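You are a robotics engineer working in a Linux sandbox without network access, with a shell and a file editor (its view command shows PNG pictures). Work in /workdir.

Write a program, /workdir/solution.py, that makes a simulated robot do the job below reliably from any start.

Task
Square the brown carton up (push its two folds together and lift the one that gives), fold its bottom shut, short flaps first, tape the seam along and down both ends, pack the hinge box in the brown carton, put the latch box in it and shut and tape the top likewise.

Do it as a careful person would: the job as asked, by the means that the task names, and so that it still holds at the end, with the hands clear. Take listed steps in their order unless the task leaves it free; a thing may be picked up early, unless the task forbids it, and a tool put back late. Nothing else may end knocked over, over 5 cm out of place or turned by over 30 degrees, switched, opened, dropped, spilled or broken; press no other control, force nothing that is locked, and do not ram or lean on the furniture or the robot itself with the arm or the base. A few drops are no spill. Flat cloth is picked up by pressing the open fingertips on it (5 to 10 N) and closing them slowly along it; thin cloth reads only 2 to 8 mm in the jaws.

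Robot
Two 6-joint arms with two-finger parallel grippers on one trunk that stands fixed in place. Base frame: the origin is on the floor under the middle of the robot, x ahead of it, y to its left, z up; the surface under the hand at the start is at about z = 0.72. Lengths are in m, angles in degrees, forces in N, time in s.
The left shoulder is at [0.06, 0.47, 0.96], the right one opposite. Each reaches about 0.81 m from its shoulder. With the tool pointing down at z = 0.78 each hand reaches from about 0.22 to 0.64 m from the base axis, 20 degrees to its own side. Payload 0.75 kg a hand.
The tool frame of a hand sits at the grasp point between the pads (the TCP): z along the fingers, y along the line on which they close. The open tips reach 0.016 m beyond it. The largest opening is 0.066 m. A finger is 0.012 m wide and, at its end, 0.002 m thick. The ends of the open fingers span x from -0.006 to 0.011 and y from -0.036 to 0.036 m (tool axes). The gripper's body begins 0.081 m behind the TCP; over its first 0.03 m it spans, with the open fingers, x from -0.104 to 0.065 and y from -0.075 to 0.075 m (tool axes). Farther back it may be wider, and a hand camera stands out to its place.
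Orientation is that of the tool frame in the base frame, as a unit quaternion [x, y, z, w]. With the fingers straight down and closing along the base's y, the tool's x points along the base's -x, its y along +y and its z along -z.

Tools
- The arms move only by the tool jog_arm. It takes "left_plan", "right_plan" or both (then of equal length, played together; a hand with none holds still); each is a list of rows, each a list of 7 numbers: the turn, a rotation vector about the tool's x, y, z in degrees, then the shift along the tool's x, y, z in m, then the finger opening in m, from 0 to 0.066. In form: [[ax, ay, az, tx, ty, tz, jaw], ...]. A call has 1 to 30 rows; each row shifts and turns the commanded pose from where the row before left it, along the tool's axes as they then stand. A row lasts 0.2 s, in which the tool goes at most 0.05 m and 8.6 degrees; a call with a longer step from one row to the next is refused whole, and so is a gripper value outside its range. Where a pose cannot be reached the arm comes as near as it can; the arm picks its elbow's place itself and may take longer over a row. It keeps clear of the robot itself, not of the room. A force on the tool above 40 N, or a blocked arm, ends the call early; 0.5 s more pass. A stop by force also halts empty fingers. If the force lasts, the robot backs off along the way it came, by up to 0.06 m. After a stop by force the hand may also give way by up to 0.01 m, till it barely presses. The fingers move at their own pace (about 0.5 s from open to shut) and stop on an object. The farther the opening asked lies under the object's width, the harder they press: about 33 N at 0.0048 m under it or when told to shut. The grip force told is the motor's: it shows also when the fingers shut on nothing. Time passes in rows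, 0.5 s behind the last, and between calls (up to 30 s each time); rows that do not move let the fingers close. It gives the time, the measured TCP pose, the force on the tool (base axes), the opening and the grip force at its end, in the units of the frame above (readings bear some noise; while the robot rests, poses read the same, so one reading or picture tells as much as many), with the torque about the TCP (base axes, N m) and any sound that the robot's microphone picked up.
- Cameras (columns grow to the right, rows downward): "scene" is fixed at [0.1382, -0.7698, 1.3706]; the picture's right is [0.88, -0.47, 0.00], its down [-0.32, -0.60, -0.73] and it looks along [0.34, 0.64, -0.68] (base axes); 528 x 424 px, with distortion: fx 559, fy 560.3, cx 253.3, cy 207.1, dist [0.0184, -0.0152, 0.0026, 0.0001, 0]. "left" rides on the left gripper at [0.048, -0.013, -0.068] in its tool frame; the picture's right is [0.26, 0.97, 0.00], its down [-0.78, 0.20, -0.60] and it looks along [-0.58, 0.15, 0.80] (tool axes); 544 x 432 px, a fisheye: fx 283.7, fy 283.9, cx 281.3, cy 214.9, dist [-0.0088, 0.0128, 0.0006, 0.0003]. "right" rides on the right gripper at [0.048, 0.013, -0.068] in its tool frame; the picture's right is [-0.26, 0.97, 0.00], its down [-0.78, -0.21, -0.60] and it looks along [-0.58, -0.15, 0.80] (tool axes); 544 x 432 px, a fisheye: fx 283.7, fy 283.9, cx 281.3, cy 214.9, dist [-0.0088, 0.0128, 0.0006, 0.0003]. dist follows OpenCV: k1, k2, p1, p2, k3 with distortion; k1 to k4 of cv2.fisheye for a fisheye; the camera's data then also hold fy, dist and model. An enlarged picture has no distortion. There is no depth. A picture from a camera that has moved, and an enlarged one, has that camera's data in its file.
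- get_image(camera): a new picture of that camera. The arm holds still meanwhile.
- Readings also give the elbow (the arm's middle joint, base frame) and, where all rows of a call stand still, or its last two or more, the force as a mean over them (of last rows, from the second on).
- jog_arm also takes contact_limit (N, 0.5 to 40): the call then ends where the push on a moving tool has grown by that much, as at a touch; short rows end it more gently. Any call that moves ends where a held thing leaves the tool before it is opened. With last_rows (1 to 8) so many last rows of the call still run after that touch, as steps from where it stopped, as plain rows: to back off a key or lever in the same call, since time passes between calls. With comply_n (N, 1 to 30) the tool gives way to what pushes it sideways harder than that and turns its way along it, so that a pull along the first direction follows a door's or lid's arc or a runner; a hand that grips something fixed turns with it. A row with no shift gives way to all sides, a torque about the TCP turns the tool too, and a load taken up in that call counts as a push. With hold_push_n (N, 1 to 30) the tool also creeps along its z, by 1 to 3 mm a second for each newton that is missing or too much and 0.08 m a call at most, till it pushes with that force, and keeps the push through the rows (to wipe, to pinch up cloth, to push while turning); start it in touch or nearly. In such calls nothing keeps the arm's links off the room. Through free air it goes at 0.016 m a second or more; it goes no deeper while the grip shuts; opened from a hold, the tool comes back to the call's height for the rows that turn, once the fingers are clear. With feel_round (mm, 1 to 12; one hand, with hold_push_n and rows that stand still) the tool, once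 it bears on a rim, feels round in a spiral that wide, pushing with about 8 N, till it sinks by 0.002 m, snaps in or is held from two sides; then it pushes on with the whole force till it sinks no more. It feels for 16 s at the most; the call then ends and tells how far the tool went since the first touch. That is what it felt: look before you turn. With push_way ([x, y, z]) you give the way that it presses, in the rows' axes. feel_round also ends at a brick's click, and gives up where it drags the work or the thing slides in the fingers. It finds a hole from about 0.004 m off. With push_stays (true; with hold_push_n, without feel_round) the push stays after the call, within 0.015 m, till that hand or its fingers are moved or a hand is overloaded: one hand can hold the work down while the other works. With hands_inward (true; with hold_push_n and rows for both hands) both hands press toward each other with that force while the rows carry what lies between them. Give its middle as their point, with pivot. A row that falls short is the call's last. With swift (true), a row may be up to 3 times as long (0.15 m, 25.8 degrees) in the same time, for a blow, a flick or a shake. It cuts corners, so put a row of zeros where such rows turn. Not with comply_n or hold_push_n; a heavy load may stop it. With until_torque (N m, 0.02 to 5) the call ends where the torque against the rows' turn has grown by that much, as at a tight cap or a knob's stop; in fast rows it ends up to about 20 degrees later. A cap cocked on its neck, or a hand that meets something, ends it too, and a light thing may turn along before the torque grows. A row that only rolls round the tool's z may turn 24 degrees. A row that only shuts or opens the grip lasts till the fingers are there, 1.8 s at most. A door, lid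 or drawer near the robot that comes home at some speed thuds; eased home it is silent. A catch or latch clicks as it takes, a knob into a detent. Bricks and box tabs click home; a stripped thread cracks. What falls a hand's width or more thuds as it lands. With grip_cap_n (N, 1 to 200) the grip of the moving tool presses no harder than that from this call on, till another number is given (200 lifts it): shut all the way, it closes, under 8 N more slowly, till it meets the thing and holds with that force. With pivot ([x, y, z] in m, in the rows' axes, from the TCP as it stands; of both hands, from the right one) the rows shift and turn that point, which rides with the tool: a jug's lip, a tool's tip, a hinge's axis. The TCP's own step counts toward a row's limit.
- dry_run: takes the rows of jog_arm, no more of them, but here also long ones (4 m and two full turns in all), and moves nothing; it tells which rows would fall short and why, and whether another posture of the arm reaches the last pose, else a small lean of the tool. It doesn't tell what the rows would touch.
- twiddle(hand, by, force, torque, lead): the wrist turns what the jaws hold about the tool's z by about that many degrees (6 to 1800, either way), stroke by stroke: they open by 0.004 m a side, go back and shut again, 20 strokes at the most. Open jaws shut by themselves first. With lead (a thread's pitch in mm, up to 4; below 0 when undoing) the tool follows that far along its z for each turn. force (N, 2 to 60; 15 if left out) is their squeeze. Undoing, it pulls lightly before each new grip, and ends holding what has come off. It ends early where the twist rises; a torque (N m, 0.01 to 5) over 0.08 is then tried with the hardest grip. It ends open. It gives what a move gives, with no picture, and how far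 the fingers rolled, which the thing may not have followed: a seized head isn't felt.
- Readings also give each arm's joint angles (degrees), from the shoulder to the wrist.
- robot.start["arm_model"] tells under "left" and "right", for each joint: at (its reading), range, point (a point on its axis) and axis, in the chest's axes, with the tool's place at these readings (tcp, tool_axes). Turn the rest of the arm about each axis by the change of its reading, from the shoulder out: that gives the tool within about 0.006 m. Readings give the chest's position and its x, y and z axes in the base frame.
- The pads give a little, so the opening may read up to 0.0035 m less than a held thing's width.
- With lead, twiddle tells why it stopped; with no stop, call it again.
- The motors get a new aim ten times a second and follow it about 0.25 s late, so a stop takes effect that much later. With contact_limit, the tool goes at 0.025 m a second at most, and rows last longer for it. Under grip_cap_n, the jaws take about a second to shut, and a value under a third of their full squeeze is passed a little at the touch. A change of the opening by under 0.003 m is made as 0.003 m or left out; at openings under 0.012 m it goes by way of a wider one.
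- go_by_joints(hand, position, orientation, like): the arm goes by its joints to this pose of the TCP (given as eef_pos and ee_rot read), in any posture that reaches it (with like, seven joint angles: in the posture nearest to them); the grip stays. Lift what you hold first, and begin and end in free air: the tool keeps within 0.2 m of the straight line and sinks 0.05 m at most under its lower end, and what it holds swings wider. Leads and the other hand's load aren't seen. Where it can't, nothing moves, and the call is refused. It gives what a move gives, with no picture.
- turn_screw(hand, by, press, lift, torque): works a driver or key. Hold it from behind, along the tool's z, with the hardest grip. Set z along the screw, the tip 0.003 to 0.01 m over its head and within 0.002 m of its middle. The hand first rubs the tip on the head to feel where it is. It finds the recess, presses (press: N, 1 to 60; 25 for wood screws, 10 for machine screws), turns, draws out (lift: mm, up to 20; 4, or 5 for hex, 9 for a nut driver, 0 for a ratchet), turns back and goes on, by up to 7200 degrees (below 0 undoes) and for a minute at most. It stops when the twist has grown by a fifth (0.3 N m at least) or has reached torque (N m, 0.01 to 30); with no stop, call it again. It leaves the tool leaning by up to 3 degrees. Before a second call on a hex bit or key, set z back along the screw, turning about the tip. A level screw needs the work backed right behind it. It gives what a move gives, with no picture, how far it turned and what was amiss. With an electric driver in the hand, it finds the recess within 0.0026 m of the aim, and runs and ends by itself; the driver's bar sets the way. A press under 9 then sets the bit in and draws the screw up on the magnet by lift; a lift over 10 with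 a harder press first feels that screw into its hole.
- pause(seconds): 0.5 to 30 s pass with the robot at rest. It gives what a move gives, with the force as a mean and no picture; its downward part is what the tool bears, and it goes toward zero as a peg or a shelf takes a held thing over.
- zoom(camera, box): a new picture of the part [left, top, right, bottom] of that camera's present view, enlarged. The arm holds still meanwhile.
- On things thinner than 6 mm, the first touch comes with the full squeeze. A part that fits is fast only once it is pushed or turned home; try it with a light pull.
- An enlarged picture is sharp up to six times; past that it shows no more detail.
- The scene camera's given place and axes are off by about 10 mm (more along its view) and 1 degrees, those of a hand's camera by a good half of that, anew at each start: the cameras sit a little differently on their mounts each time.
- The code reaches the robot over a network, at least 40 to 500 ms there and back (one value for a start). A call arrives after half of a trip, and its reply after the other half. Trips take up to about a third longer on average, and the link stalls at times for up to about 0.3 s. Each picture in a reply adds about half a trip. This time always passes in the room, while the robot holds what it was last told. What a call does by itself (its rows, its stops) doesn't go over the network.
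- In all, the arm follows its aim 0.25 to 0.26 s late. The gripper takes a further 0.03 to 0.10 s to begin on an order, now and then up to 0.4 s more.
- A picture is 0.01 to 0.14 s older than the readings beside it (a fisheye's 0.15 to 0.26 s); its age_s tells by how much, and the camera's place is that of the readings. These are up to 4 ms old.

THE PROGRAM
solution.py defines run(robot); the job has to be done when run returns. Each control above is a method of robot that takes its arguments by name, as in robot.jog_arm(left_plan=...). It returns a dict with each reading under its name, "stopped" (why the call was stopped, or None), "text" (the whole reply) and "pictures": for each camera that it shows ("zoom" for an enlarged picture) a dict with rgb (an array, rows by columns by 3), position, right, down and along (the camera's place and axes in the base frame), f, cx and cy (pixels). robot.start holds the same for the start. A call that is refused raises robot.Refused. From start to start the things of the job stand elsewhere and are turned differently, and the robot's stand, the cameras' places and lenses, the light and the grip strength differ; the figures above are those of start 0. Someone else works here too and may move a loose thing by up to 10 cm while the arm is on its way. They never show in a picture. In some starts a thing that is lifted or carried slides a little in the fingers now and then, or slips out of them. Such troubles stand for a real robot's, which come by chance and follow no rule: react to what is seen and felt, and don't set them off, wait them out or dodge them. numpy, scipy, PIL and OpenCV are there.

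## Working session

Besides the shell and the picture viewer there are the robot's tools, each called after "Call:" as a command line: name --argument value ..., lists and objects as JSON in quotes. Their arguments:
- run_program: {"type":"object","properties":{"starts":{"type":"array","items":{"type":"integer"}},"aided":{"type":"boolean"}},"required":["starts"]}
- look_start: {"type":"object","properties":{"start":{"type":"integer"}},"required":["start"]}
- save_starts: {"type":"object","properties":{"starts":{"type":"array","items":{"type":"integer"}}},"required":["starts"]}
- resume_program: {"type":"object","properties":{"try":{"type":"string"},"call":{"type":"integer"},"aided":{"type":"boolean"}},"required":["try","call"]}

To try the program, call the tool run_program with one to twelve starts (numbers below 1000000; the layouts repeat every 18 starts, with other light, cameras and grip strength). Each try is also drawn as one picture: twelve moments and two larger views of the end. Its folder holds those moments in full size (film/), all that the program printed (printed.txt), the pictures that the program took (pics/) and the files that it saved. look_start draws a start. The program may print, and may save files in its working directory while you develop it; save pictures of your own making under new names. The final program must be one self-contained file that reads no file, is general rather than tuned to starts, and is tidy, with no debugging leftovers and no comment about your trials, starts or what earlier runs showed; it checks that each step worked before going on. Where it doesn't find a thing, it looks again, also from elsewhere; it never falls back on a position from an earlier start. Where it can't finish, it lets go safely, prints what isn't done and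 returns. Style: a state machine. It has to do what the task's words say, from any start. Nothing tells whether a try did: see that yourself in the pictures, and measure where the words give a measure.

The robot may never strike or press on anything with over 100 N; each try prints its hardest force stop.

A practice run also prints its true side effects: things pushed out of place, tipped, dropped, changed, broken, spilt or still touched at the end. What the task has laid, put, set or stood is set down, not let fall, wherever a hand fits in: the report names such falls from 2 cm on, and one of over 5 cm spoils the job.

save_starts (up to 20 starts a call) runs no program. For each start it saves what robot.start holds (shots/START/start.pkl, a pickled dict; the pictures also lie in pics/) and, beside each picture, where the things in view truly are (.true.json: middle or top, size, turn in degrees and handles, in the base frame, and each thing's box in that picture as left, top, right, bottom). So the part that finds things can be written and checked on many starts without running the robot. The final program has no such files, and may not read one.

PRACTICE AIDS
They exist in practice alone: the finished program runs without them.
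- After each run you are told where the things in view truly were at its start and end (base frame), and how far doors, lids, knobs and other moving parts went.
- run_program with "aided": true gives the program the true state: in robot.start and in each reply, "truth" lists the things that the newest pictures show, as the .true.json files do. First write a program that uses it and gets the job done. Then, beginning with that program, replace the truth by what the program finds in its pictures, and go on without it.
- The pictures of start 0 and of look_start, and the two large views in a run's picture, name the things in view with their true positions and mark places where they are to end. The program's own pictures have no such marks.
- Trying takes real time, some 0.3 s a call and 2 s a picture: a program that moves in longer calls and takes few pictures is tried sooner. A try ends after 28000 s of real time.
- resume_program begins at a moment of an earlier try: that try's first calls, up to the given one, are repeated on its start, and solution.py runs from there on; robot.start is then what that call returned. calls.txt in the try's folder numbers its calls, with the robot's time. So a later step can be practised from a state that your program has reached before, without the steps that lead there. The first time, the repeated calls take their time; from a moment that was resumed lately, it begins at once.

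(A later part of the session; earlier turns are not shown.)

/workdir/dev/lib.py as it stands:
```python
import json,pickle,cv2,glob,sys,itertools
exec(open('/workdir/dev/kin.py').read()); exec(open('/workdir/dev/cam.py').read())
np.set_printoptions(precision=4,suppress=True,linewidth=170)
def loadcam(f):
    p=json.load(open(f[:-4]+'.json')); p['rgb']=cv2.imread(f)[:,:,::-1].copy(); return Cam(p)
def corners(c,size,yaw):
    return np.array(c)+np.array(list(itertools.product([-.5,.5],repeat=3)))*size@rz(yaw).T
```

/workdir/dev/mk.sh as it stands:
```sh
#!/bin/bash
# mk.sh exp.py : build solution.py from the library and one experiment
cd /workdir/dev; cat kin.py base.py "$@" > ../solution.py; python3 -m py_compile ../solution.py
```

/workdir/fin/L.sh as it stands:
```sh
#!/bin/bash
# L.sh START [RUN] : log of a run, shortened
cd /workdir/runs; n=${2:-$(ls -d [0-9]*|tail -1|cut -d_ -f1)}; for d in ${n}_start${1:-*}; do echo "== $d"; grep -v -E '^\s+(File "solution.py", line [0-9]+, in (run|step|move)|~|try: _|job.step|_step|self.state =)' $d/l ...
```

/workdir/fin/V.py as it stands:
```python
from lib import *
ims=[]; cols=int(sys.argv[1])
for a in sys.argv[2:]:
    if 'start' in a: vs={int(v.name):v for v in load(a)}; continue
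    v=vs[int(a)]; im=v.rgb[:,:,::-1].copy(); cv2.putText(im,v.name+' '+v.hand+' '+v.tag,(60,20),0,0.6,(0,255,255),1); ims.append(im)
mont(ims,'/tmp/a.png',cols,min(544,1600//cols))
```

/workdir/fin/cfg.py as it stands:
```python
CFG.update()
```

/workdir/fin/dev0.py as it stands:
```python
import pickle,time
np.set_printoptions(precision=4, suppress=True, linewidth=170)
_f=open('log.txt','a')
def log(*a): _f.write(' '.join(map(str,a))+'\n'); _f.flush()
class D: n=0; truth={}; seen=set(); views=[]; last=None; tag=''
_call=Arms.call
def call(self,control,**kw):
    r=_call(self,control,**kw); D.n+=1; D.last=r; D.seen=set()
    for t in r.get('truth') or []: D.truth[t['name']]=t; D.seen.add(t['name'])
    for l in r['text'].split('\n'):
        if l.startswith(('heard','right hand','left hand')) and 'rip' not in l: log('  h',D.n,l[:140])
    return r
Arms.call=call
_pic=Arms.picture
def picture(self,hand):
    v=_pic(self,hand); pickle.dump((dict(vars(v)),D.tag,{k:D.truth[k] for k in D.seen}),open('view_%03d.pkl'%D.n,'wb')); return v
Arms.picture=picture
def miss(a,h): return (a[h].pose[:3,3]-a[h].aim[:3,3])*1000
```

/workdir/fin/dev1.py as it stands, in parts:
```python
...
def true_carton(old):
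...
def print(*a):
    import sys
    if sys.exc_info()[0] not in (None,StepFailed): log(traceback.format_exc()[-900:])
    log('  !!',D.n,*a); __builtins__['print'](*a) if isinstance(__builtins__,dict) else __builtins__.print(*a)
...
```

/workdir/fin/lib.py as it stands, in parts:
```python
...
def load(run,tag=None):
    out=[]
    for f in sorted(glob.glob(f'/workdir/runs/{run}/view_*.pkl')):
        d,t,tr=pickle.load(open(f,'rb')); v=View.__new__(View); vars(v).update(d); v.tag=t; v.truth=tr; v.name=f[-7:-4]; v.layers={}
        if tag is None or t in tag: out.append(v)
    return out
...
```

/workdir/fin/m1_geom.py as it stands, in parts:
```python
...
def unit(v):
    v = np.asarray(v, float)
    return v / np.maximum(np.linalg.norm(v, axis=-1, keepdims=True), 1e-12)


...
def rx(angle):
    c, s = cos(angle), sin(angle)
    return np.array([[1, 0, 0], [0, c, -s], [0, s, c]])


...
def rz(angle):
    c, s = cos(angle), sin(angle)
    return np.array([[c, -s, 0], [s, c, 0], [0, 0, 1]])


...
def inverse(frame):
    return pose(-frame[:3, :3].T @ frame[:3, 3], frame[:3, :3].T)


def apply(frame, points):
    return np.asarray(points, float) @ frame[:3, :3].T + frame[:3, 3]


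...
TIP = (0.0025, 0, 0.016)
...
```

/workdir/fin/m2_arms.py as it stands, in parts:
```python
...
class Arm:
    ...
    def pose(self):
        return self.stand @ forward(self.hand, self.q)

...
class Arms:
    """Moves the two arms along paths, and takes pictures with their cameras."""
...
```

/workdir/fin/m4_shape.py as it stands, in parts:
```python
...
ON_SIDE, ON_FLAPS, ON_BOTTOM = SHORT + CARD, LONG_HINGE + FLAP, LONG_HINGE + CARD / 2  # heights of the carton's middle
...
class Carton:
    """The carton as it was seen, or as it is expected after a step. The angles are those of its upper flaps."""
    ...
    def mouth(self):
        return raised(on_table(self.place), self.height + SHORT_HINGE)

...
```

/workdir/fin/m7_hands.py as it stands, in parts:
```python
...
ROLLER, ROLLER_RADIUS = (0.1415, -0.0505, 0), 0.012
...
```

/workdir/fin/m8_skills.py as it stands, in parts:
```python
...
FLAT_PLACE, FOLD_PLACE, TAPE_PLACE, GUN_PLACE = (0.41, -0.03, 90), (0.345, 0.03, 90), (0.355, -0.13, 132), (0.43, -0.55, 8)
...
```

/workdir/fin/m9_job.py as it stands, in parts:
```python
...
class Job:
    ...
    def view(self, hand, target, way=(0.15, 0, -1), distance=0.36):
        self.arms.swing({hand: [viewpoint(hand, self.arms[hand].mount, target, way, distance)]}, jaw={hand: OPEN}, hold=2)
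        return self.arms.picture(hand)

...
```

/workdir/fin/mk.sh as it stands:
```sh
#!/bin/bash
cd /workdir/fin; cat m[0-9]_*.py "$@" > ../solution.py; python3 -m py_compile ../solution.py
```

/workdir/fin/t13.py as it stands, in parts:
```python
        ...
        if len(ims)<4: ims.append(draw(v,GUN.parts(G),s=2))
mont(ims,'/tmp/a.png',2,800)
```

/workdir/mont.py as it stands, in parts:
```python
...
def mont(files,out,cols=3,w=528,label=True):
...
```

```bash
cd /workdir/fin; ./L.sh 3 | sed -n '/STAND_UP/,$p' | head -60;  ./L.sh 6 | grep -E "tints|!!|pry|in hand" | head -20; ./L.sh 4 | sed -n '/TAPE/,$p' | head -90 | grep -E "tints|!!|in hand|inside|held|now"
```

```text
[164] STAND_UP/bottom t=
[173] STAND_UP/bottom t=334.1
176 carton x 0.3421 y 0.0297 h 91.6 z 0.121 sh 91.5 S -2 0 L 1 0 q 0.96 err 1.2 -0.1 h 1.0 sh 1 F -2 0 1 0
[176] SPREAD/bottom t=
[182] SPREAD/bottom t=354.2
185 carton x 0.3411 y 0.0287 h 89.7 z 0.121 sh 89.2 S -2 0 L -21 -27 q 0.98 err 1.2 0.3 h 0.0 sh -0 F -2 0 0 -0
[185] FOLD_SHORTS/bottom t=
[192] FOLD_SHORTS/bottom t=379.3
195 carton x 0.3396 y 0.0289 h 89.8 z 0.121 sh 89.4 S 87 85 L -21 -27 q 0.98 err 0.9 0.0 h 0.3 sh 0 F 1 -1 -0 -1
[195] FOLD_LONGS/bottom t=
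[203] FOLD_LONGS/bottom t=406.1
206 carton x 0.3424 y 0.0278 h 90.1 z 0.121 sh 89.3 S 87 87 L 53 52 q 0.98 err 1.0 -0.0 h 0.1 sh -1 F -1 -1 0 0
[206] TAPE/bottom t=
218 carton x 0.3540 y -0.1280 h 132.5 z 0.121 sh 90.5 S 87 86 L 52 51 q 0.96 err 2.2 0.2 h 0.5 sh 0 F -0 -1 -0 -1
221 locate tape gun [ 0.431 -0.551 7.119] err 5.2 0.6 0.5 !! true [ 0.425 -0.551 6.613] z 0.749 tilt 0 tipped False
223 again 1.00 1.00 err 4.7 -0.1 0.3
226 again 0.96 1.00 err 5.2 -0.4 0.4 !! true [ 0.425 -0.551 6.613] z 0.749 tilt 0 tipped False
228 held red tape gun [ 26 -17 22] tilt 0 gap 0.0217
229 in hand: centre [ 29.1 -17. 26.5] turn -1.3 true centre [ 25.7 -17.3 22.2]
232 held red tape gun [ 31 -15 25] tilt 92 gap 0.0217
233 in hand: centre [ 28.1 -17. 27.6] turn -3.8 true centre [ 31.3 -15.4 24.6]
 h 253 heard: snap
255 held red tape gun [ 24 -18 25] tilt 6 gap 0.0217
[261] TAPE/bottom t=553.2
264 carton x 0.3549 y -0.1260 h 132.6 z 0.121 sh 90.6 S 87 86 L 52 51 q 0.96 err 2.1 0.5 h 0.4 sh 0 F 0 0 0 0
 tints [0.35 0.02 0.54]
267 locate tape gun [ 0.437 -0.554 6.596] err 5.8 1.3 1.0 !! true [ 0.431 -0.555 5.613] z 0.749 tilt 0 tipped False
269 again 1.00 1.00 err 5.5 0.8 1.0 !! true [ 0.431 -0.555 5.613] z 0.749 tilt 0 tipped False
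272 again 0.96 1.00 err 5.5 0.4 0.9 !! true [ 0.431 -0.555 5.613] z 0.749 tilt 0 tipped False
274 held red tape gun [ 26 -17 22] tilt 0 gap 0.0217
275 in hand: centre [ 29.1 -17. 25.8] turn -1.6 true centre [ 26.1 -16.7 21.8]
278 held red tape gun [ 32 -15 24] tilt 91 gap 0.0217
279 in hand: centre [ 28.6 -17. 26.6] turn -2.5 true centre [ 32.2 -15. 23.8]
 h 299 heard: snap
301 held red tape gun [ 24 -17 24] tilt 4 gap 0.0217
[307] TAPE/bottom t=678.5
310 carton x 0.3580 y -0.1241 h 132.4 z 0.121 sh 90.7 S 87 86 L 52 51 q 0.96 err 2.1 0.6 h 0.2 sh 0 F 0 0 0 0
 tints [0.35 0. 0.55]
313 locate tape gun [ 0.441 -0.554 6.149] err 6.2 0.1 0.5 !! true [ 0.434 -0.554 5.613] z 0.749 tilt 0 tipped False
315 again 1.00 1.00 err 6.0 0.1 0.5 !! true [ 0.434 -0.554 5.613] z 0.749 tilt 0 tipped False
318 again 0.96 1.00 err 5.7 0.2 0.5 !! true [ 0.434 -0.554 5.613] z 0.749 tilt 0 tipped False
320 held red tape gun [ 26 -17 20] tilt 0 gap 0.0220
321 in hand: centre [ 29. -17. 24.4] turn -0.8 true centre [ 25.8 -17.1 19.7]
324 held red tape gun [ 30 -16 24] tilt 96 gap 0.0220
325 in hand: centre [ 26.6 -17. 26.6] turn -8.8 true centre [ 30.1 -16.2 23.8]
333 held red tape gun [ 27 -22 22] tilt 84 gap 0.0257
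334 held red tape gun [ 34 -16 24] tilt 86 gap 0.0220
338 held red tape gun [ 31 -24 22] tilt 78 gap 0.0254
 h 339 heard: snap
344 held red tape gun [ 40 -16 24] tilt 84 gap 0.0220
347 held red tape gun [ 35 -18 21] tilt 3 gap 0.0220
[353] TAPE/bottom t=804.2
356 carton x 0.3165 y -0.0723 h 133.3 z 0.121 sh 90.8 S 87 86 L 52 51 q 0.92 err 1.8 -0.1 h 0.5 sh 0 F 0 0 0 0
359 carton x 0.3165 y -0.0718 h 133.2 z 0.121 sh 91.0 S 87 86 L 52 51 q 0.94 err 1.8 0.4 h 0.4 sh 1 F 0 0 0 0
371 carton x 0.3550 y -0.1302 h 131.7 z 0.121 sh 91.0 S 87 86 L 52 51 q 0.96 err 2.7 0.4 h 0.6 sh 0 F 0 0 0 0
 tints [0.35 0. 0.55]
374 locate tape gun [ 0.446 -0.559 7.959] err 5.7 0.7 1.3 !! true [ 0.44 -0.559 6.613] z 0.749 tilt 0 tipped False
376 again 1.00 1.00 err 5.6 0.3 1.3 !! true [ 0.44 -0.559 6.613] z 0.749 tilt 0 tipped False
379 again 0.96 0.99 err 5.5 -0.3 1.2 !! true [ 0.44 -0.559 6.613] z 0.749 tilt 0 tipped False
381 held red tape gun [ 27 -17 21] tilt 0 gap 0.0220
142 pry radius 0.1532 shear 22.1
217 in hand: centre [ 30. -17. 26.4] turn -1.1 true centre [ 31.8 -15.9 25.8]
221 in hand: centre [ 27.1 -17. 29.2] turn -9.8 true centre [ 25.7 -16.9 29.5]
 tints [0.5 0. 0.54]
263 in hand: centre [ 30.6 -17. 25.8] turn -0.6 true centre [ 31.9 -16.2 24.7]
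267 in hand: centre [ 28.1 -17. 28.9] turn -9.4 true centre [ 27. -17. 29.1]
 tints [ 0.5 -0.01 0.55]
309 in hand: centre [ 30.5 -17. 27.6] turn -0.4 true centre [ 32.4 -16.6 26. ]
313 in hand: centre [ 27.4 -17. 29.6] turn -9.8 true centre [ 26.4 -16.7 30.1]
 tints [0.51 0. 0.54]
355 in hand: centre [ 30. -17. 26.8] turn -0.0 true centre [ 31.5 -16.2 24.5]
359 in hand: centre [ 26.8 -17. 28.5] turn -9.8 true centre [ 25.7 -16.6 28.6]
 tints [0.51 0.01 0.53]
401 in hand: centre [ 30.8 -17. 26.9] turn -0.7 true centre [ 32.6 -17.1 26.4]
405 in hand: centre [ 27.6 -17. 30.5] turn -9.9 true centre [ 26.6 -15.9 30.4]
 tints [ 0.51 -0.01 0.53]
447 in hand: centre [ 31. -17. 27.3] turn -0.8 true centre [ 32.9 -16.3 26.3]
451 in hand: centre [ 27.8 -17. 29.9] turn -9.8 true centre [ 26.9 -17.3 30.5]
 tints [ 0.49 -0. 0.56]
505 in hand: centre [ 30.6 -17. 27.4] turn -0.2 true centre [ 32.2 -16.3 25.1]
214 held red tape gun [ 30 -18 24] tilt 0 gap 0.0218
215 in hand: centre [ 29. -17. 26.] turn -0.8 true centre [ 30.3 -18.2 25. ]
218 held red tape gun [ 27 -17 30] tilt 97 gap 0.0218
219 in hand: centre [ 26.1 -17. 29. ] turn -9.6 true centre [ 26.9 -16.5 30.3]
 tints [0.4 0. 0.58]
260 held red tape gun [ 30 -18 26] tilt 0 gap 0.0218
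261 in hand: centre [ 29.4 -17. 28.3] turn 0.0 true centre [ 30.3 -18.2 25.6]
263 held red tape gun [ 27 -18 30] tilt 9 gap 0.0218
265 in hand: centre [ 26.1 -17. 30.7] turn -9.6 true centre [ 26.8 -16.1 31.3]
287 held red tape gun [ 22 -19 37] tilt 12 gap 0.0218
289 held red tape gun [ 27 -18 33] tilt 0 gap 0.0218
 tints [0.41 0.01 0.57]
306 held red tape gun [ 31 -18 23] tilt 0 gap 0.0218
307 in hand: centre [ 30.2 -17. 26.3] turn 0.2 true centre [ 31.1 -17.5 23.1]
310 held red tape gun [ 32 -16 33] tilt 96 gap 0.0218
311 in hand: centre [ 31.3 -17. 33.4] turn -8.1 true centre [ 32.1 -16.3 32.6]
 tints [0.41 0.01 0.52]
352 held red tape gun [ 31 -18 23] tilt 0 gap 0.0218
353 in hand: centre [ 30.1 -17. 25.2] turn -0.5 true centre [ 30.8 -18.2 22.9]
356 held red tape gun [ 26 -16 36] tilt 98 gap 0.0218
357 in hand: centre [ 25.5 -17. 34.8] turn -11.6 true centre [ 25.9 -15.9 36.1]
381 held red tape gun [ 31 -17 32] tilt 0 gap 0.0218
 tints [0.41 0.01 0.57]
398 held red tape gun [ 32 -19 25] tilt 0 gap 0.0218
399 in hand: centre [ 31.4 -17. 25.9] turn -0.4 true centre [ 32.1 -18.7 24.8]
400 held red tape gun [ 30 -18 30] tilt 7 gap 0.0218
403 in hand: centre [ 28.9 -17. 30. ] turn -8.5 true centre [ 29.4 -17. 30.4]
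422 held red tape gun [ 30 -14 31] tilt 89 gap 0.0222
427 held red tape gun [ 32 -18 27] tilt 2 gap 0.0218
 tints [0.41 0. 0.53]
444 held red tape gun [-43 18 3] tilt 0 gap 0.0218
 tints [0.41 0. 0.53]
458 held red tape gun [ 32 -18 24] tilt 0 gap 0.0218
459 in hand: centre [ 30.7 -17. 24.8] turn -0.3 true centre [ 31.7 -18.5 23.8]
460 held red tape gun [ 30 -18 28] tilt 7 gap 0.0218
463 in hand: centre [ 28.5 -17. 28.6] turn -8.4 true centre [ 29.2 -16.3 29.3]
484 held red tape gun [ 31 -15 32] tilt 89 gap 0.0218
487 held red tape gun [ 34 -18 28] tilt 2 gap 0.0218
 tints [0.41 0.57 0.56]
```

```bash
cd /workdir/fin; export OMP_NUM_THREADS=1 OPENBLAS_NUM_THREADS=1; grep -E "run_tape" ../runs/077_start6/moves.txt | head -17 | tr -s ' ' | cut -c1-120;  echo; grep -E "run_tape" ../runs/067_start1/moves.txt | head -19 | tail -8| tr -s ' ' | cut -c1-120; ls ../runs/077_start6/view_2[2-6]*; cat > Z.py <<'EOF'
from lib import *
# Z.py run view... : crops round the carton
vs={int(v.name):v for v in load(sys.argv[1])}; ims=[]
for a in sys.argv[2:]:
    v=vs[int(a)]; im=cv2.resize(v.rgb[0:260,130:420,::-1],None,fx=2.7,fy=2.7,interpolation=cv2.INTER_CUBIC); cv2.putText(im,v.name+' '+v.hand,(20,20),0,0.6,(0,255,255),1); ims.append(im)
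mont(ims,'/tmp/a.png',2,780)
EOF
python3 Z.py 077_start6 251 252
```

```text
222 run_tape:1447 l tip [ 0.3437 -0.1125 0.96 ] miss [ 0.8 1.3 -4.2] F [-7. 16. -2.] gap 0.0658
223 run_tape:1448 l tip [ 0.3438 -0.1149 0.8902] miss [ 0.8 -1.2 -6. ] F [-2. 3. 22.] gap 0.0647
224 run_tape:1450 r tip [ 0.5384 -0.3117 0.9568] miss [ 1.5 -0.5 -2.7] F [18. -1. -6.] gap 0.0217
225 run_tape:1451 r tip [ 0.5349 -0.3086 0.9565] miss [-1.6 1.6 -1.7] F [20. -4. -5.] gap 0.0220
226 run_tape:1452 r tip [ 0.5344 -0.3072 0.9816] miss [-2.9 3.9 -2.2] F [ 2. -1. -13.] gap 0.0220
227 run_tape:1453 r tip [ 0.4904 -0.2599 1.0503] miss [ 0.7 -0.1 -0.3] F [16. 3. 1.] gap 0.0217
228 run_tape:1454 r tip [ 0.4902 -0.2599 1.0484] miss [ 2.2 -1.4 -0.9] F [14. 1. 6.] gap 0.0220
229 run_tape:1455 r tip [ 0.4309 -0.1943 1.0641] miss [ 1.7 0.2 -1.2] F [9. 4. 6.] gap 0.0220
230 run_tape:1456 l tip [ 0.3374 -0.1084 0.9413] miss [ 1.1 -2. 2.1] F [ 8. -18. -2.] gap 0.0658
232 run_tape:1457 l tip [ 0.3701 -0.0627 0.9294] miss [-0.7 -1.5 0.3] F [-14. 15. -2.] gap 0.0000
233 run_tape:1458 l tip [ 0.3706 -0.0607 0.8904] miss [-0.2 0.5 -5.7] F [ 5. -2. 20.] gap 0.0000
235 run_tape:1459 r tip [0.2545 0.0006 1.0534] miss [ 6.1 -3.6 -2.7] F [ 0. -14. -1.] gap 0.0220
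236 run_tape:1460 r tip [0.2049 0.0533 0.9996] miss [ 1.9 -0.5 -2.3] F [-1. 9. -0.] gap 0.0217
237 run_tape:1461 r tip [0.2075 0.0517 0.9977] miss [ 4.5 -3.1 -1.6] F [-4. 16. -2.] gap 0.0220
238 run_tape:1462 r tip [0.2085 0.0514 0.9724] miss [ 6.3 -5.1 -1.3] F [-4. 4. -0.] gap 0.0223
239 run_tape:1463 r tip [0.2043 0.0562 0.9782] miss [ 5.1 -2.9 -4.8] F [ 1. 1. -10.] gap 0.0223
241 run_tape:1464 r tip [ 0.2825 -0.032 1.1564] miss [ 1.8 -2.4 -4.3] F [ 0. 4. -9.] gap 0.0220

217 run_tape:1320 l tip [ 0.3665 -0.0635 0.8903] miss [-2.4 -0.2 -5.8] F [ 6. -0. 21.] gap 0.0000
219 run_tape:1321 r tip [ 0.2487 -0.0026 1.0559] miss [ 7.7 -5.2 -1.7] F [ 1. -13. 1.] gap 0.0217
220 run_tape:1322 r tip [0.1989 0.0522 0.9993] miss [ 1.9 -1.1 -3.5] F [-1. 2. 1.] gap 0.0217
221 run_tape:1323 r tip [0.1998 0.0505 0.9931] miss [ 3.4 -3.3 -7.1] F [-5. 12. -2.] gap 0.0217
222 run_tape:1324 r tip [0.201 0.0495 0.972 ] miss [ 5.1 -4.5 -3.8] F [-4. 6. 2.] gap 0.0217
223 run_tape:1325 r tip [0.1973 0.0528 0.9788] miss [ 3.8 -5. -6. ] F [ -1. -0. -10.] gap 0.0217
225 run_tape:1326 r tip [ 0.277 -0.0353 1.1575] miss [ 1.8 -1.7 -6.1] F [ -2. 2. -12.] gap 0.0217
226 run_tape:1329 l tip [ 0.388 -0.0123 0.9738] miss [-0.8 1. -2.3] F [-2. -0. -6.] gap 0.0000
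../runs/077_start6/view_221.pkl
../runs/077_start6/view_251.pkl
../runs/077_start6/view_252.pkl
../runs/077_start6/view_255.pkl
../runs/077_start6/view_257.pkl
../runs/077_start6/view_260.pkl
../runs/077_start6/view_263.pkl
../runs/077_start6/view_267.pkl
```

View /tmp/a.png

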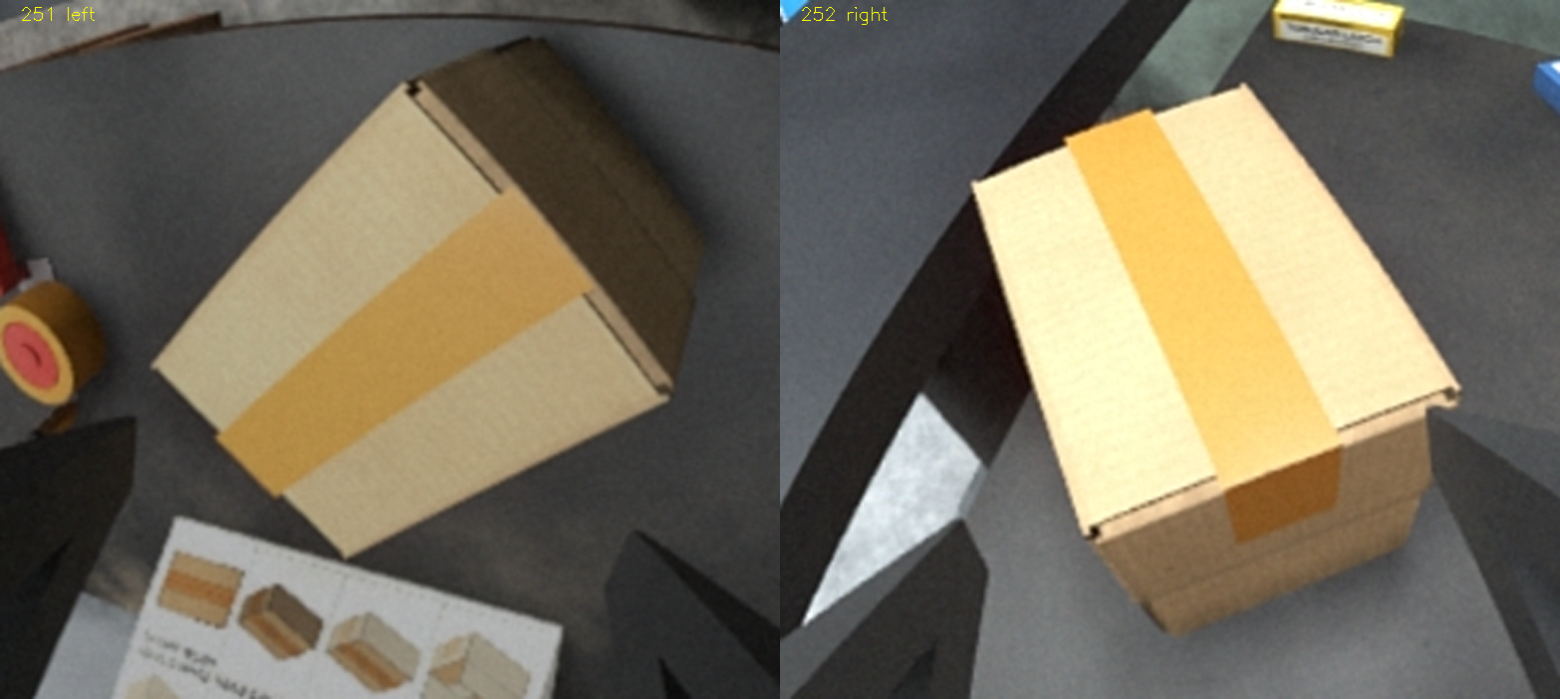

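```bash
cd /workdir/fin; export OMP_NUM_THREADS=1 OPENBLAS_NUM_THREADS=1; ./L.sh 6 | grep -E "^\[.*TAPE| h " | head -8;  ./L.sh 1 067 | grep -E " h |tints"; ./L.sh 0 066 | grep -E " h |tints";  ./L.sh 4 | grep -E " h |tints|TAPE"; python3 - <<'EOF'
from lib import *
v=[v for v in load('077_start6') if v.name=='221'][0]
for k,t in v.truth.items():
    if 'gun' in k or 'tape' in k: print(t)
EOF
ls /workdir/*.md /workdir/*.txt 2>/dev/null; ls ../runs/077_start6 | grep -v -E "view_|look_"
```

```text
152 carton x 0.4217 y 0.0246 h 88.6 z 0.079 sh 87.9 S 0 0 L 0 0 q 0.98 err 0.5 -0.5 h -0.3 sh 0 F 0 0 0 -0
164 carton x 0.3433 y 0.0291 h 91.6 z 0.121 sh 91.4 S -1 -0 L 1 0 q 0.97 err 0.9 -1.0 h 0.2 sh -0 F -1 -0 0 0
173 carton x 0.3436 y 0.0276 h 88.8 z 0.121 sh 89.3 S -0 -0 L -20 -26 q 0.98 err 0.4 -0.2 h -0.3 sh 0 F -0 -0 1 -1
183 carton x 0.3440 y 0.0269 h 88.9 z 0.121 sh 89.7 S 84 84 L -21 -27 q 0.97 err 0.1 -0.4 h -0.1 sh 0 F -2 -2 -1 -1
194 carton x 0.3461 y 0.0278 h 88.9 z 0.121 sh 90.3 S 86 87 L 52 52 q 0.98 err 0.8 -0.3 h -0.1 sh -0 F -1 -1 -0 -1
[194] TAPE/bottom t=
206 carton x 0.3565 y -0.1285 h 132.5 z 0.121 sh 90.3 S 87 87 L 52 53 q 0.94 err 0.7 0.2 h -0.0 sh 0 F -0 -0 0 1
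 h 241 heard: snap
136 carton x 0.4226 y 0.0409 h 88.2 z 0.079 sh 87.8 S 0 0 L 0 0 q 0.99 err 0.6 -0.3 h -0.4 sh -0 F 0 0 -0 0
148 carton x 0.3443 y 0.0291 h 91.3 z 0.121 sh 91.5 S -1 0 L -1 0 q 0.95 err 0.9 -0.2 h -0.1 sh 0 F -1 0 -1 0
157 carton x 0.3446 y 0.0268 h 88.4 z 0.121 sh 89.0 S -1 1 L -24 -27 q 0.96 err 1.4 0.0 h -0.7 sh -0 F -1 1 -3 -0
167 carton x 0.3451 y 0.0250 h 88.4 z 0.121 sh 89.6 S 84 82 L -24 -27 q 0.97 err 0.7 -0.3 h -0.1 sh 0 F -2 -4 -2 -0
178 carton x 0.3472 y 0.0253 h 88.8 z 0.121 sh 88.7 S 84 89 L 52 51 q 0.98 err 0.8 -0.5 h -0.7 sh 0 F -4 1 -0 -1
190 carton x 0.3536 y -0.1304 h 131.7 z 0.121 sh 90.2 S 87 90 L 52 52 q 0.96 err 0.2 0.6 h -0.5 sh 0 F -0 3 0 -0
 h 224 heard: snap
237 carton x 0.3560 y -0.1276 h 132.1 z 0.121 sh 90.3 S 87 90 L 52 52 q 0.96 err 0.2 0.3 h -0.5 sh 0 F 0 0 0 0
 tints [0.51 0.54 0.54]
249 carton x 0.3459 y 0.0299 h 89.8 z 0.121 sh 90.0 S 87 90 L 52 52 q 0.96 err 0.5 -0.4 h -0.3 sh -0 F 0 0 0 0
262 carton x 0.3447 y 0.0287 h 89.9 z 0.047 sh 89.7 S -2 1 L 1 1 q 0.98 err 0.8 -0.1 h -0.4 sh 0 F -2 1 -0 -0
271 carton x 0.3457 y 0.0284 h 88.8 z 0.047 sh 89.9 S -2 0 L -45 -45 q 0.99 err 1.1 0.1 h -0.5 sh -0 F -2 0 -1 -2
294 carton x 0.3457 y 0.0284 h 88.6 z 0.047 sh 89.4 S -2 1 L -44 -45 q 0.99 err 1.2 0.1 h -0.6 sh 0 F -2 1 -0 -2
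317 carton x 0.3458 y 0.0283 h 88.6 z 0.047 sh 89.5 S -2 0 L -44 -45 q 0.99 err 1.3 0.0 h -0.7 sh 0 F -2 0 -0 -2
327 carton x 0.3455 y 0.0284 h 88.6 z 0.047 sh 89.6 S 87 87 L -45 -47 q 0.99 err 1.0 0.1 h -0.7 sh 0 F 1 1 -1 -4
338 carton x 0.3478 y 0.0313 h 88.3 z 0.047 sh 90.0 S 87 87 L 51 51 q 0.99 err 0.4 -0.0 h -0.3 sh -0 F -0 -0 -1 -2
350 carton x 0.3554 y -0.1308 h 132.0 z 0.047 sh 89.7 S 87 87 L 52 53 q 0.99 err 1.1 -0.4 h -0.3 sh 0 F -0 -0 0 1
367 carton x 0.3553 y -0.1308 h 132.0 z 0.047 sh 89.5 S 87 87 L 53 53 q 0.99 err 1.0 -0.4 h -0.3 sh 0 F -0 -0 0 1
 h 401 heard: snap
413 carton x 0.3577 y -0.1344 h 132.0 z 0.047 sh 89.8 S 87 87 L 53 53 q 0.95 err 1.3 -0.6 h -0.2 sh 0 F 0 0 0 0
 tints [0.51 0.51 0.57]
325 true x 0.3458 y 0.0314 h 89.4 z 0.047 sh 89.8 S 0 1 L -42 -43 0.0001 [ 0. -0. 1.]
348 true x 0.3458 y 0.0314 h 89.4 z 0.047 sh 89.8 S 0 1 L -42 -43 0.0001 [ 0. -0. 1.]
358 true x 0.3458 y 0.0314 h 89.4 z 0.047 sh 89.8 S 86 86 L -42 -43 0.0001 [ 0. -0. 1.]
369 true x 0.3471 y 0.0342 h 88.7 z 0.047 sh 89.9 S 87 87 L 53 53 0.0001 [ 0. -0. 1.]
381 true x 0.3562 y -0.1308 h 132.5 z 0.047 sh 89.9 S 87 87 L 52 52 0.0001 [0. 0. 1.]
 h 415 heard: snap
427 true x 0.3577 y -0.1303 h 133.1 z 0.047 sh 90.0 S 90 90 L 90 90 0.0001 [0. 0. 1.]
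150 carton x 0.4033 y 0.0212 h 94.6 z 0.079 sh 87.8 S 0 0 L 0 0 q 0.89 0.13 0.89 0.13 0.22 err 0.8 -0.7 h 0.0 sh -0 F -0 -0 0 -0
162 carton x 0.3430 y 0.0296 h 91.7 z 0.121 sh 91.7 S -2 -1 L 1 1 q 0.93 err 0.7 -1.0 h 0.6 sh 0 F -2 -1 1 1
171 carton x 0.3435 y 0.0275 h 88.8 z 0.121 sh 89.2 S -2 -1 L -19 -27 q 0.93 err 0.8 -0.8 h -0.1 sh 0 F -2 -1 1 -0
181 carton x 0.3441 y 0.0275 h 88.6 z 0.121 sh 89.5 S 87 87 L -20 -27 q 0.92 err 1.4 -0.5 h -0.2 sh 0 F 1 1 1 -1
192 carton x 0.3474 y 0.0279 h 88.7 z 0.121 sh 89.7 S 87 87 L 52 53 q 0.96 err 0.7 -0.8 h -0.1 sh -0 F -1 -1 -0 0
[192] TAPE/bottom t=
204 carton x 0.3541 y -0.1292 h 132.1 z 0.121 sh 90.8 S 87 87 L 51 51 q 0.96 err 0.5 -0.2 h -0.4 sh 1 F -0 -0 -0 -1
 h 239 heard: snap
[247] TAPE/bottom t=540.6
250 carton x 0.3556 y -0.1278 h 132.5 z 0.121 sh 90.9 S 87 87 L 51 51 q 0.94 err 0.8 -0.7 h -0.1 sh 1 F 0 0 0 0
 tints [0.4 0. 0.58]
 h 285 heard: snap
[293] TAPE/bottom t=666.6
296 carton x 0.3576 y -0.1284 h 132.7 z 0.121 sh 90.7 S 87 87 L 51 51 q 0.93 err 0.5 -0.5 h -0.4 sh 0 F 0 0 0 0
 tints [0.41 0.01 0.57]
 h 331 heard: snap
[339] TAPE/bottom t=793.3
342 carton x 0.3624 y -0.1290 h 133.7 z 0.121 sh 91.1 S 87 87 L 51 51 q 0.96 err 1.1 0.1 h -0.2 sh 1 F 0 0 0 0
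 tints [0.41 0.01 0.52]
 h 377 heard: snap
[385] TAPE/bottom t=920.0
388 carton x 0.3666 y -0.1289 h 134.3 z 0.121 sh 91.0 S 87 87 L 51 51 q 0.96 err 1.0 -0.2 h 0.0 sh 0 F 0 0 0 0
 tints [0.41 0.01 0.57]
 h 423 heard: snap
[431] TAPE/bottom t=1047.4
434 carton x 0.3686 y -0.1286 h 134.3 z 0.121 sh 90.6 S 87 87 L 51 51 q 0.94 err 0.5 -0.8 h -0.2 sh -0 F 0 0 0 0
 tints [0.41 0. 0.53]
[448] TAPE/bottom t=1076.2
 tints [0.41 0. 0.53]
 h 483 heard: snap
[491] TAPE/bottom t=1196.8
494 carton x 0.3728 y -0.1297 h 134.8 z 0.121 sh 91.1 S 87 87 L 51 51 q 0.94 err 0.8 -0.5 h 0.2 sh 0 F 0 0 0 0
506 carton x 0.3534 y -0.1302 h 132.0 z 0.121 sh 91.1 S 87 87 L 51 51 q 0.95 err 0.8 -0.6 h -0.1 sh 0 F 0 0 0 0
 tints [0.41 0.57 0.56]
518 carton x 0.3448 y 0.0288 h 91.0 z 0.121 sh 90.8 S 87 87 L 51 51 q 0.93 err 1.1 -1.2 h 0.6 sh 0 F 0 0 0 0
531 carton x 0.3498 y 0.0309 h 89.2 z 0.047 sh 89.4 S 1 1 L 1 2 q 0.97 err 1.1 -0.1 h -0.2 sh -0 F 1 1 0 1
540 carton x 0.3503 y 0.0292 h 88.3 z 0.047 sh 89.5 S -1 1 L -44 -45 q 0.99 err 0.4 -0.5 h -0.3 sh -0 F -2 1 0 -2
564 carton x 0.3501 y 0.0290 h 88.5 z 0.047 sh 89.8 S -1 2 L -45 -46 q 0.99 err 0.2 -0.7 h -0.1 sh -1 F -1 2 -1 -3
591 carton x 0.3497 y 0.0290 h 88.5 z 0.047 sh 89.7 S -1 2 L -44 -45 q 0.99 err -0.2 -0.7 h -0.1 sh -1 F -1 1 -0 -2
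634 carton x 0.3497 y 0.0285 h 88.5 z 0.047 sh 90.0 S -1 2 L -44 -45 q 0.99 err -0.2 -1.2 h -0.1 sh -1 F -1 2 -0 -2
677 carton x 0.3500 y 0.0288 h 88.5 z 0.047 sh 89.9 S -1 2 L -44 -45 q 0.99 err 0.0 -0.9 h -0.1 sh -1 F -1 2 0 -2
720 carton x 0.3502 y 0.0287 h 88.6 z 0.047 sh 89.5 S -1 1 L -44 -45 q 0.99 err 0.3 -1.0 h -0.0 sh -0 F -1 1 -0 -2
763 carton x 0.3501 y 0.0289 h 88.5 z 0.047 sh 89.8 S -1 1 L -44 -45 q 0.99 err 0.2 -0.8 h -0.1 sh -1 F -1 1 -0 -2
806 carton x 0.3503 y 0.0289 h 88.4 z 0.047 sh 89.5 S -1 1 L -44 -45 q 0.99 err 0.3 -0.8 h -0.2 sh -0 F -1 1 0 -2
{'name': 'red tape gun', 'centre': [0.562, -0.347, 1.011], 'size': [0.307, 0.125, 0.058], 'yaw': 117.0, 'tilt': 97, 'foot_top_z': [0.844, 1.177], 'handles': [[0.573, -0.378, 1.1]]}
calls.txt
film
film.png
log.txt
moves.txt
pics
printed.txt
solution.py
states.pkl
```

```bash
cd /workdir/fin; export OMP_NUM_THREADS=1 OPENBLAS_NUM_THREADS=1; python3 - <<'EOF'
from lib import *
for v in load('077_start6'):
    if v.name in ('209','211','217'):
        t=v.truth['red tape gun']; print(apply(inverse(pose(t['centre'],rz(t['yaw']))),t['handles'][0]),t['yaw'])
EOF
cat > x6.py <<'EOF'
_mv=Arms.move
def mv(self,paths=None,jaw=None,push=None,**kw):
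    _mv(self,paths,jaw,push,**kw)
    a=self['right']
    if D.tag.startswith('TAPE') and a.load and a.contact is not TIP and 'right' in (paths or {}):
        D.fresh=set(D.truth); c=true_carton(Carton(TAPE_PLACE,ON_FLAPS)); M=inverse(pose(D.c,D.R if D.R[2,2]>0 else D.R@rx(180)))
        M=inverse(c.mouth); t=D.truth['red tape gun']; C=apply(M@D.G,t['centre']); H=apply(M@D.G,t['handles'][0])
        G=M@a.pose@inverse(a.load.grip); d=G[:3,:3]@[-0.0885,-0.017,0]; R=Rotation.align_vectors([unit(H-C)],[unit(d)])[0].as_matrix()@G[:3,:3]
        k=inverse(D.mouth); f=lambda p:(p*1e3).round().astype(int)
        log(D.n,'roller true',f(C+R@ROLLER),'own',f(apply(k@a.pose,a.contact)),'aim',f(apply(k@a.aim,a.contact)),'carton',f(apply(k,c.mouth[:3,3])),D.ctilt[1],'F',(k[:3,:3]@D.last['right_wrist_force']).round(),'gap %.1f'%(a.gap*1e3),'red tape gun' in D.seen)
Arms.move=mv
_rt=run_tape
def run_tape(arms,mouth): D.mouth=mouth; _rt(arms,mouth)
EOF
echo "CFG.update(resume=('077_start6',194),steps=2)" > cfg.py; ./mk.sh dev0.py dev1.py x6.py; grep -n "^19[3-5]\b" ../runs/077_start6/calls.txt | cut -c1-100
```

```text
[-0.0937 -0.0167  0.    ] 7.0
[-0.0937 -0.0167  0.    ] 7.0
[-0.0939 -0.0177  0.    ] 7.0
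193:193 403.0 s get_image
194:194 403.3 s get_image
195:195 405.7 s jog_arm
```

```bash
cd /workdir/fin; sed -i 's/\[-0.0885,-0.017,0\]/[-0.0937,-0.017,0]/' x6.py; ./mk.sh dev0.py dev1.py x6.py
```

```text
(no output)
```

Call:
resume_program --try "077_start6" --call 194 --aided true

```text
start 6: the program ran to its end; ended at 682 s after 101 calls; force stops 0; side effects: none; picture: runs/078_start6/film.png
truly, at the start (base frame, m): brown carton middle [0.42, -0.185, 0.722], turned -90.0 degrees; hinge box middle [0.41, 0.122, 0.734], turned 110.0 degrees; brown carton inside top [0.38, -0.185, 0.798], turned -90.0 degrees; latch box middle [0.557, 0.009, 0.737], turned 130.0 degrees; brown carton back wall middle [0.42, -0.335, 0.731], turned to 178.0 degrees (shut 90.0, open 0.0); brown carton right wall middle [0.42, -0.37, 0.724], turned to 2.0 degrees (shut 90.0, open 0.0); brown carton back bottom flap middle [0.336, -0.335, 0.731], turned to 0.0 degrees (shut 90.0, open 0.0); brown carton back top flap middle [0.504, -0.335, 0.731], turned to 0.0 degrees (shut 90.0, open 0.0); brown carton right bottom flap middle [0.34, -0.37, 0.724], turned to -0.0 degrees (shut 90.0, open 0.0); brown carton right top flap middle [0.5, -0.37, 0.724], turned to -0.0 degrees (shut 90.0, open 0.0); brown carton left wall middle [0.42, -0.15, 0.728], turned to 2.0 degrees (shut 90.0, open 0.0); brown carton front bottom flap middle [0.336, -0.185, 0.722], turned to 0.0 degrees (shut 90.0, open 0.0); brown carton front top flap middle [0.504, -0.185, 0.722], turned to 0.0 degrees (shut 90.0, open 0.0); brown carton left bottom flap middle [0.34, -0.15, 0.728], turned to 0.0 degrees (shut 90.0, open 0.0); brown carton left top flap middle [0.5, -0.15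, 0.728], turned to 0.0 degrees (shut 90.0, open 0.0); red tape gun middle [0.454, -0.606, 0.749], turned 10.0 degrees
truly, at the end (base frame, m): brown carton middle [0.304, -0.179, 0.841], turned -47.0 degrees; hinge box middle [0.541, 0.301, 0.734], turned 136.0 degrees; brown carton inside top [0.36, -0.127, 0.881], turned -47.0 degrees; latch box middle [0.304, 0.331, 0.737], turned 0.0 degrees; brown carton back bottom flap middle [0.389, -0.101, 0.887], turned to 90.3 degrees (shut 90.0, open 0.0); brown carton left bottom flap middle [0.31, -0.073, 0.883], turned to 90.0 degrees (shut 90.0, open 0.0); brown carton back wall middle [0.417, -0.075, 0.841], turned to 90.3 degrees (shut 90.0, open 0.0); brown carton left wall middle [0.284, -0.045, 0.841], turned to 89.7 degrees (shut 90.0, open 0.0); brown carton front bottom flap middle [0.332, -0.153, 0.887], turned to 90.2 degrees (shut 90.0, open 0.0); brown carton right bottom flap middle [0.411, -0.181, 0.883], turned to 90.0 degrees (shut 90.0, open 0.0); brown carton right wall middle [0.437, -0.209, 0.841], turned to 89.7 degrees (shut 90.0, open 0.0); brown carton left top flap middle [0.284, -0.045, 0.762], turned to 0.0 degrees (shut 90.0, open 0.0); red tape gun middle [0.441, -0.552, 0.749], turned 6.0 degrees; brown carton right top flap middle [0.437, -0.209, 0.762], turned to -0.0 degrees (shut 90.0, open 0.0); brown carton front top flap middle [0.305, -0.179, 0.758], turned to 1.1 degrees (shut 90.0, open 0.0)
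truly, parts that move: brown carton back wall turns from 90 (shut) to 0 (open) degrees: 178 at the start, 45 to 178 on the way, 90.3 at the end; brown carton right wall turns from 90 (shut) to 0 (open) degrees: 2 at the start, 2 to 135 on the way, 89.7 at the end; brown carton back bottom flap turns from 90 (shut) to 0 (open) degrees: 0 at the start, -49.2 to 90.8 on the way, 90.3 at the end; brown carton back top flap turns from 90 (shut) to 0 (open) degrees: 0 at the start, -1.7 to 3.8 on the way, 0.1 at the end; brown carton right bottom flap turns from 90 (shut) to 0 (open) degrees: -0 at the start, -0 to 144.1 on the way, 90 at the end; brown carton right top flap turns from 90 (shut) to 0 (open) degrees: -0 at the start, -0 to -0 on the way, -0 at the end; brown carton left wall turns from 90 (shut) to 0 (open) degrees: 2 at the start, 2 to 135 on the way, 89.7 at the end; brown carton front bottom flap turns from 90 (shut) to 0 (open) degrees: 0 at the start, -40.7 to 90.8 on the way, 90.2 at the end
```

```bash
cd /workdir/fin; ./L.sh | grep -E "roller|tints|heard|in hand"
```

```text
217 in hand: centre [ 29.6 -17. 26.7] turn -1.0 true centre [ 30.9 -16.3 25.2]
218 roller true [-485 140 -131] own [-362 259 -128] aim [-361 262 -128] carton [1 0 0] [ 0. 0. -1.] F [ -6. -2. -17.] gap 21.7 True
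219 roller true [-484 143 -9] own [-360 260 0] aim [-361 262 2] carton [1 0 0] [ 0. 0. -1.] F [ -1. 1. -12.] gap 21.7 True
220 roller true [-185 -17 32] own [-297 -8 159] aim [-299 -10 159] carton [1 0 0] [ 0. 0. -1.] F [10. 10. -7.] gap 21.7 True
221 in hand: centre [ 26.8 -17. 28.5] turn -9.8 true centre [ 25.9 -16.4 29.4]
224 roller true [-128 0 -37] own [-128 4 -37] aim [-128 4 -35] carton [-1 2 0] [ 0. -0. -1.] F [-12. -12. -6.] gap 21.7 True
225 roller true [-125 -2 -39] own [-124 3 -36] aim [-126 4 -35] carton [-1 2 0] [ 0. -0. -1.] F [-17. -11. -5.] gap 22.0 True
226 roller true [-125 1 -17] own [-121 4 -10] aim [-126 4 -8] carton [-1 2 0] [ 0. -0. -1.] F [ -4. -0. -11.] gap 22.3 True
227 roller true [-103 -1 17] own [-102 3 19] aim [-103 4 19] carton [-1 2 0] [ 0. -0. -1.] F [ -9. -14. 0.] gap 21.7 True
228 roller true [-101 0 16] own [-103 5 17] aim [-102 4 17] carton [-1 2 0] [ 0. -0. -1.] F [ -8. -11. 6.] gap 21.7 True
229 roller true [-48 0 17] own [-55 5 16] aim [-55 4 17] carton [-1 2 0] [ 0. -0. -1.] F [ -4. -10. 8.] gap 22.0 True
235 roller true [91 -1 17] own [95 3 15] aim [102 4 17] carton [-1 3 0] [ 0. 0. -1.] F [-13. 9. -0.] gap 22.0 True
236 roller true [125 0 -11] own [125 3 -12] aim [127 4 -10] carton [-1 3 0] [ 0. 0. -1.] F [ 6. -3. 1.] gap 21.7 True
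237 roller true [125 -1 -17] own [121 3 -13] aim [126 4 -11] carton [-1 3 0] [ 0. -0. -1.] F [13. -7. -2.] gap 22.0 True
238 roller true [125 0 -43] own [118 4 -37] aim [126 4 -35] carton [-1 3 0] [ 0. 0. -1.] F [ 6. -1. 1.] gap 22.3 True
239 roller true [145 0 -46] own [137 3 -41] aim [141 4 -35] carton [-2 3 0] [-0. -0. -1.] F [ 4. -3. -10.] gap 22.3 True
 h 241 heard: snap
241 roller true [162 1 105] own [154 5 105] aim [155 4 110] carton [-2 3 0] [ 0. 0. -1.] F [ 1. -1. -11.] gap 22.0 True
 tints [ 0.39 -0. 0.57]
263 in hand: centre [ 31.6 -17. 26.2] turn -0.5 true centre [ 33.3 -16.6 25.6]
267 in hand: centre [ 29.1 -17. 29.5] turn -9.0 true centre [ 28.4 -16. 29.6]
270 roller true [-126 4 -39] own [-128 4 -38] aim [-128 4 -35] carton [-3 2 0] [ 0. -0. -1.] F [-13. -13. -6.] gap 22.0 True
271 roller true [-126 4 -42] own [-125 4 -37] aim [-126 4 -35] carton [-2 2 0] [ 0. -0. -1.] F [-17. -12. -6.] gap 22.0 True
272 roller true [-126 2 -20] own [-121 4 -11] aim [-126 4 -8] carton [-2 2 0] [ 0. -0. -1.] F [ -4. -1. -12.] gap 22.3 True
273 roller true [-102 1 16] own [-102 2 20] aim [-103 4 19] carton [-3 2 0] [ 0. 0. -1.] F [ -9. -13. 0.] gap 22.0 True
274 roller true [-97 4 17] own [-102 3 16] aim [-102 4 17] carton [-3 2 0] [ 0. 0. -1.] F [ -7. -11. 7.] gap 22.0 True
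275 roller true [-46 1 17] own [-54 3 16] aim [-55 4 17] carton [-3 2 0] [ 0. 0. -1.] F [ -4. -11. 8.] gap 22.0 True
281 roller true [89 1 17] own [94 2 14] aim [102 4 17] carton [-3 4 0] [-0. -0. -1.] F [-11. 9. -2.] gap 22.0 True
282 roller true [127 1 -15] own [124 4 -14] aim [127 4 -10] carton [-3 4 0] [ 0. 0. -1.] F [ 8. -5. 0.] gap 22.0 True
283 roller true [125 0 -19] own [119 2 -15] aim [126 4 -11] carton [-3 4 0] [ 0. 0. -1.] F [16. -9. -3.] gap 22.0 True
284 roller true [126 1 -45] own [116 4 -37] aim [126 4 -35] carton [-3 4 0] [ 0. 0. -1.] F [ 6. -2. 1.] gap 22.3 True
285 roller true [145 2 -47] own [135 4 -39] aim [141 4 -35] carton [-3 4 0] [ 0. 0. -1.] F [ 1. -1. -9.] gap 22.3 True
 h 287 heard: snap
287 roller true [164 2 104] own [153 4 104] aim [155 4 110] carton [-3 4 0] [ 0. 0. -1.] F [ 0. -1. -12.] gap 22.0 True
```

```bash
cd /workdir; ls -d */ | head; ls *.py | tr '\n' ' '; cd fin; export OMP_NUM_THREADS=1; python3 V.py 2 077_start6 211 214 217 221
```

```text
__pycache__/
dev/
fin/
pics/
runs/
shots/
start0/
mont.py solution.py 
```

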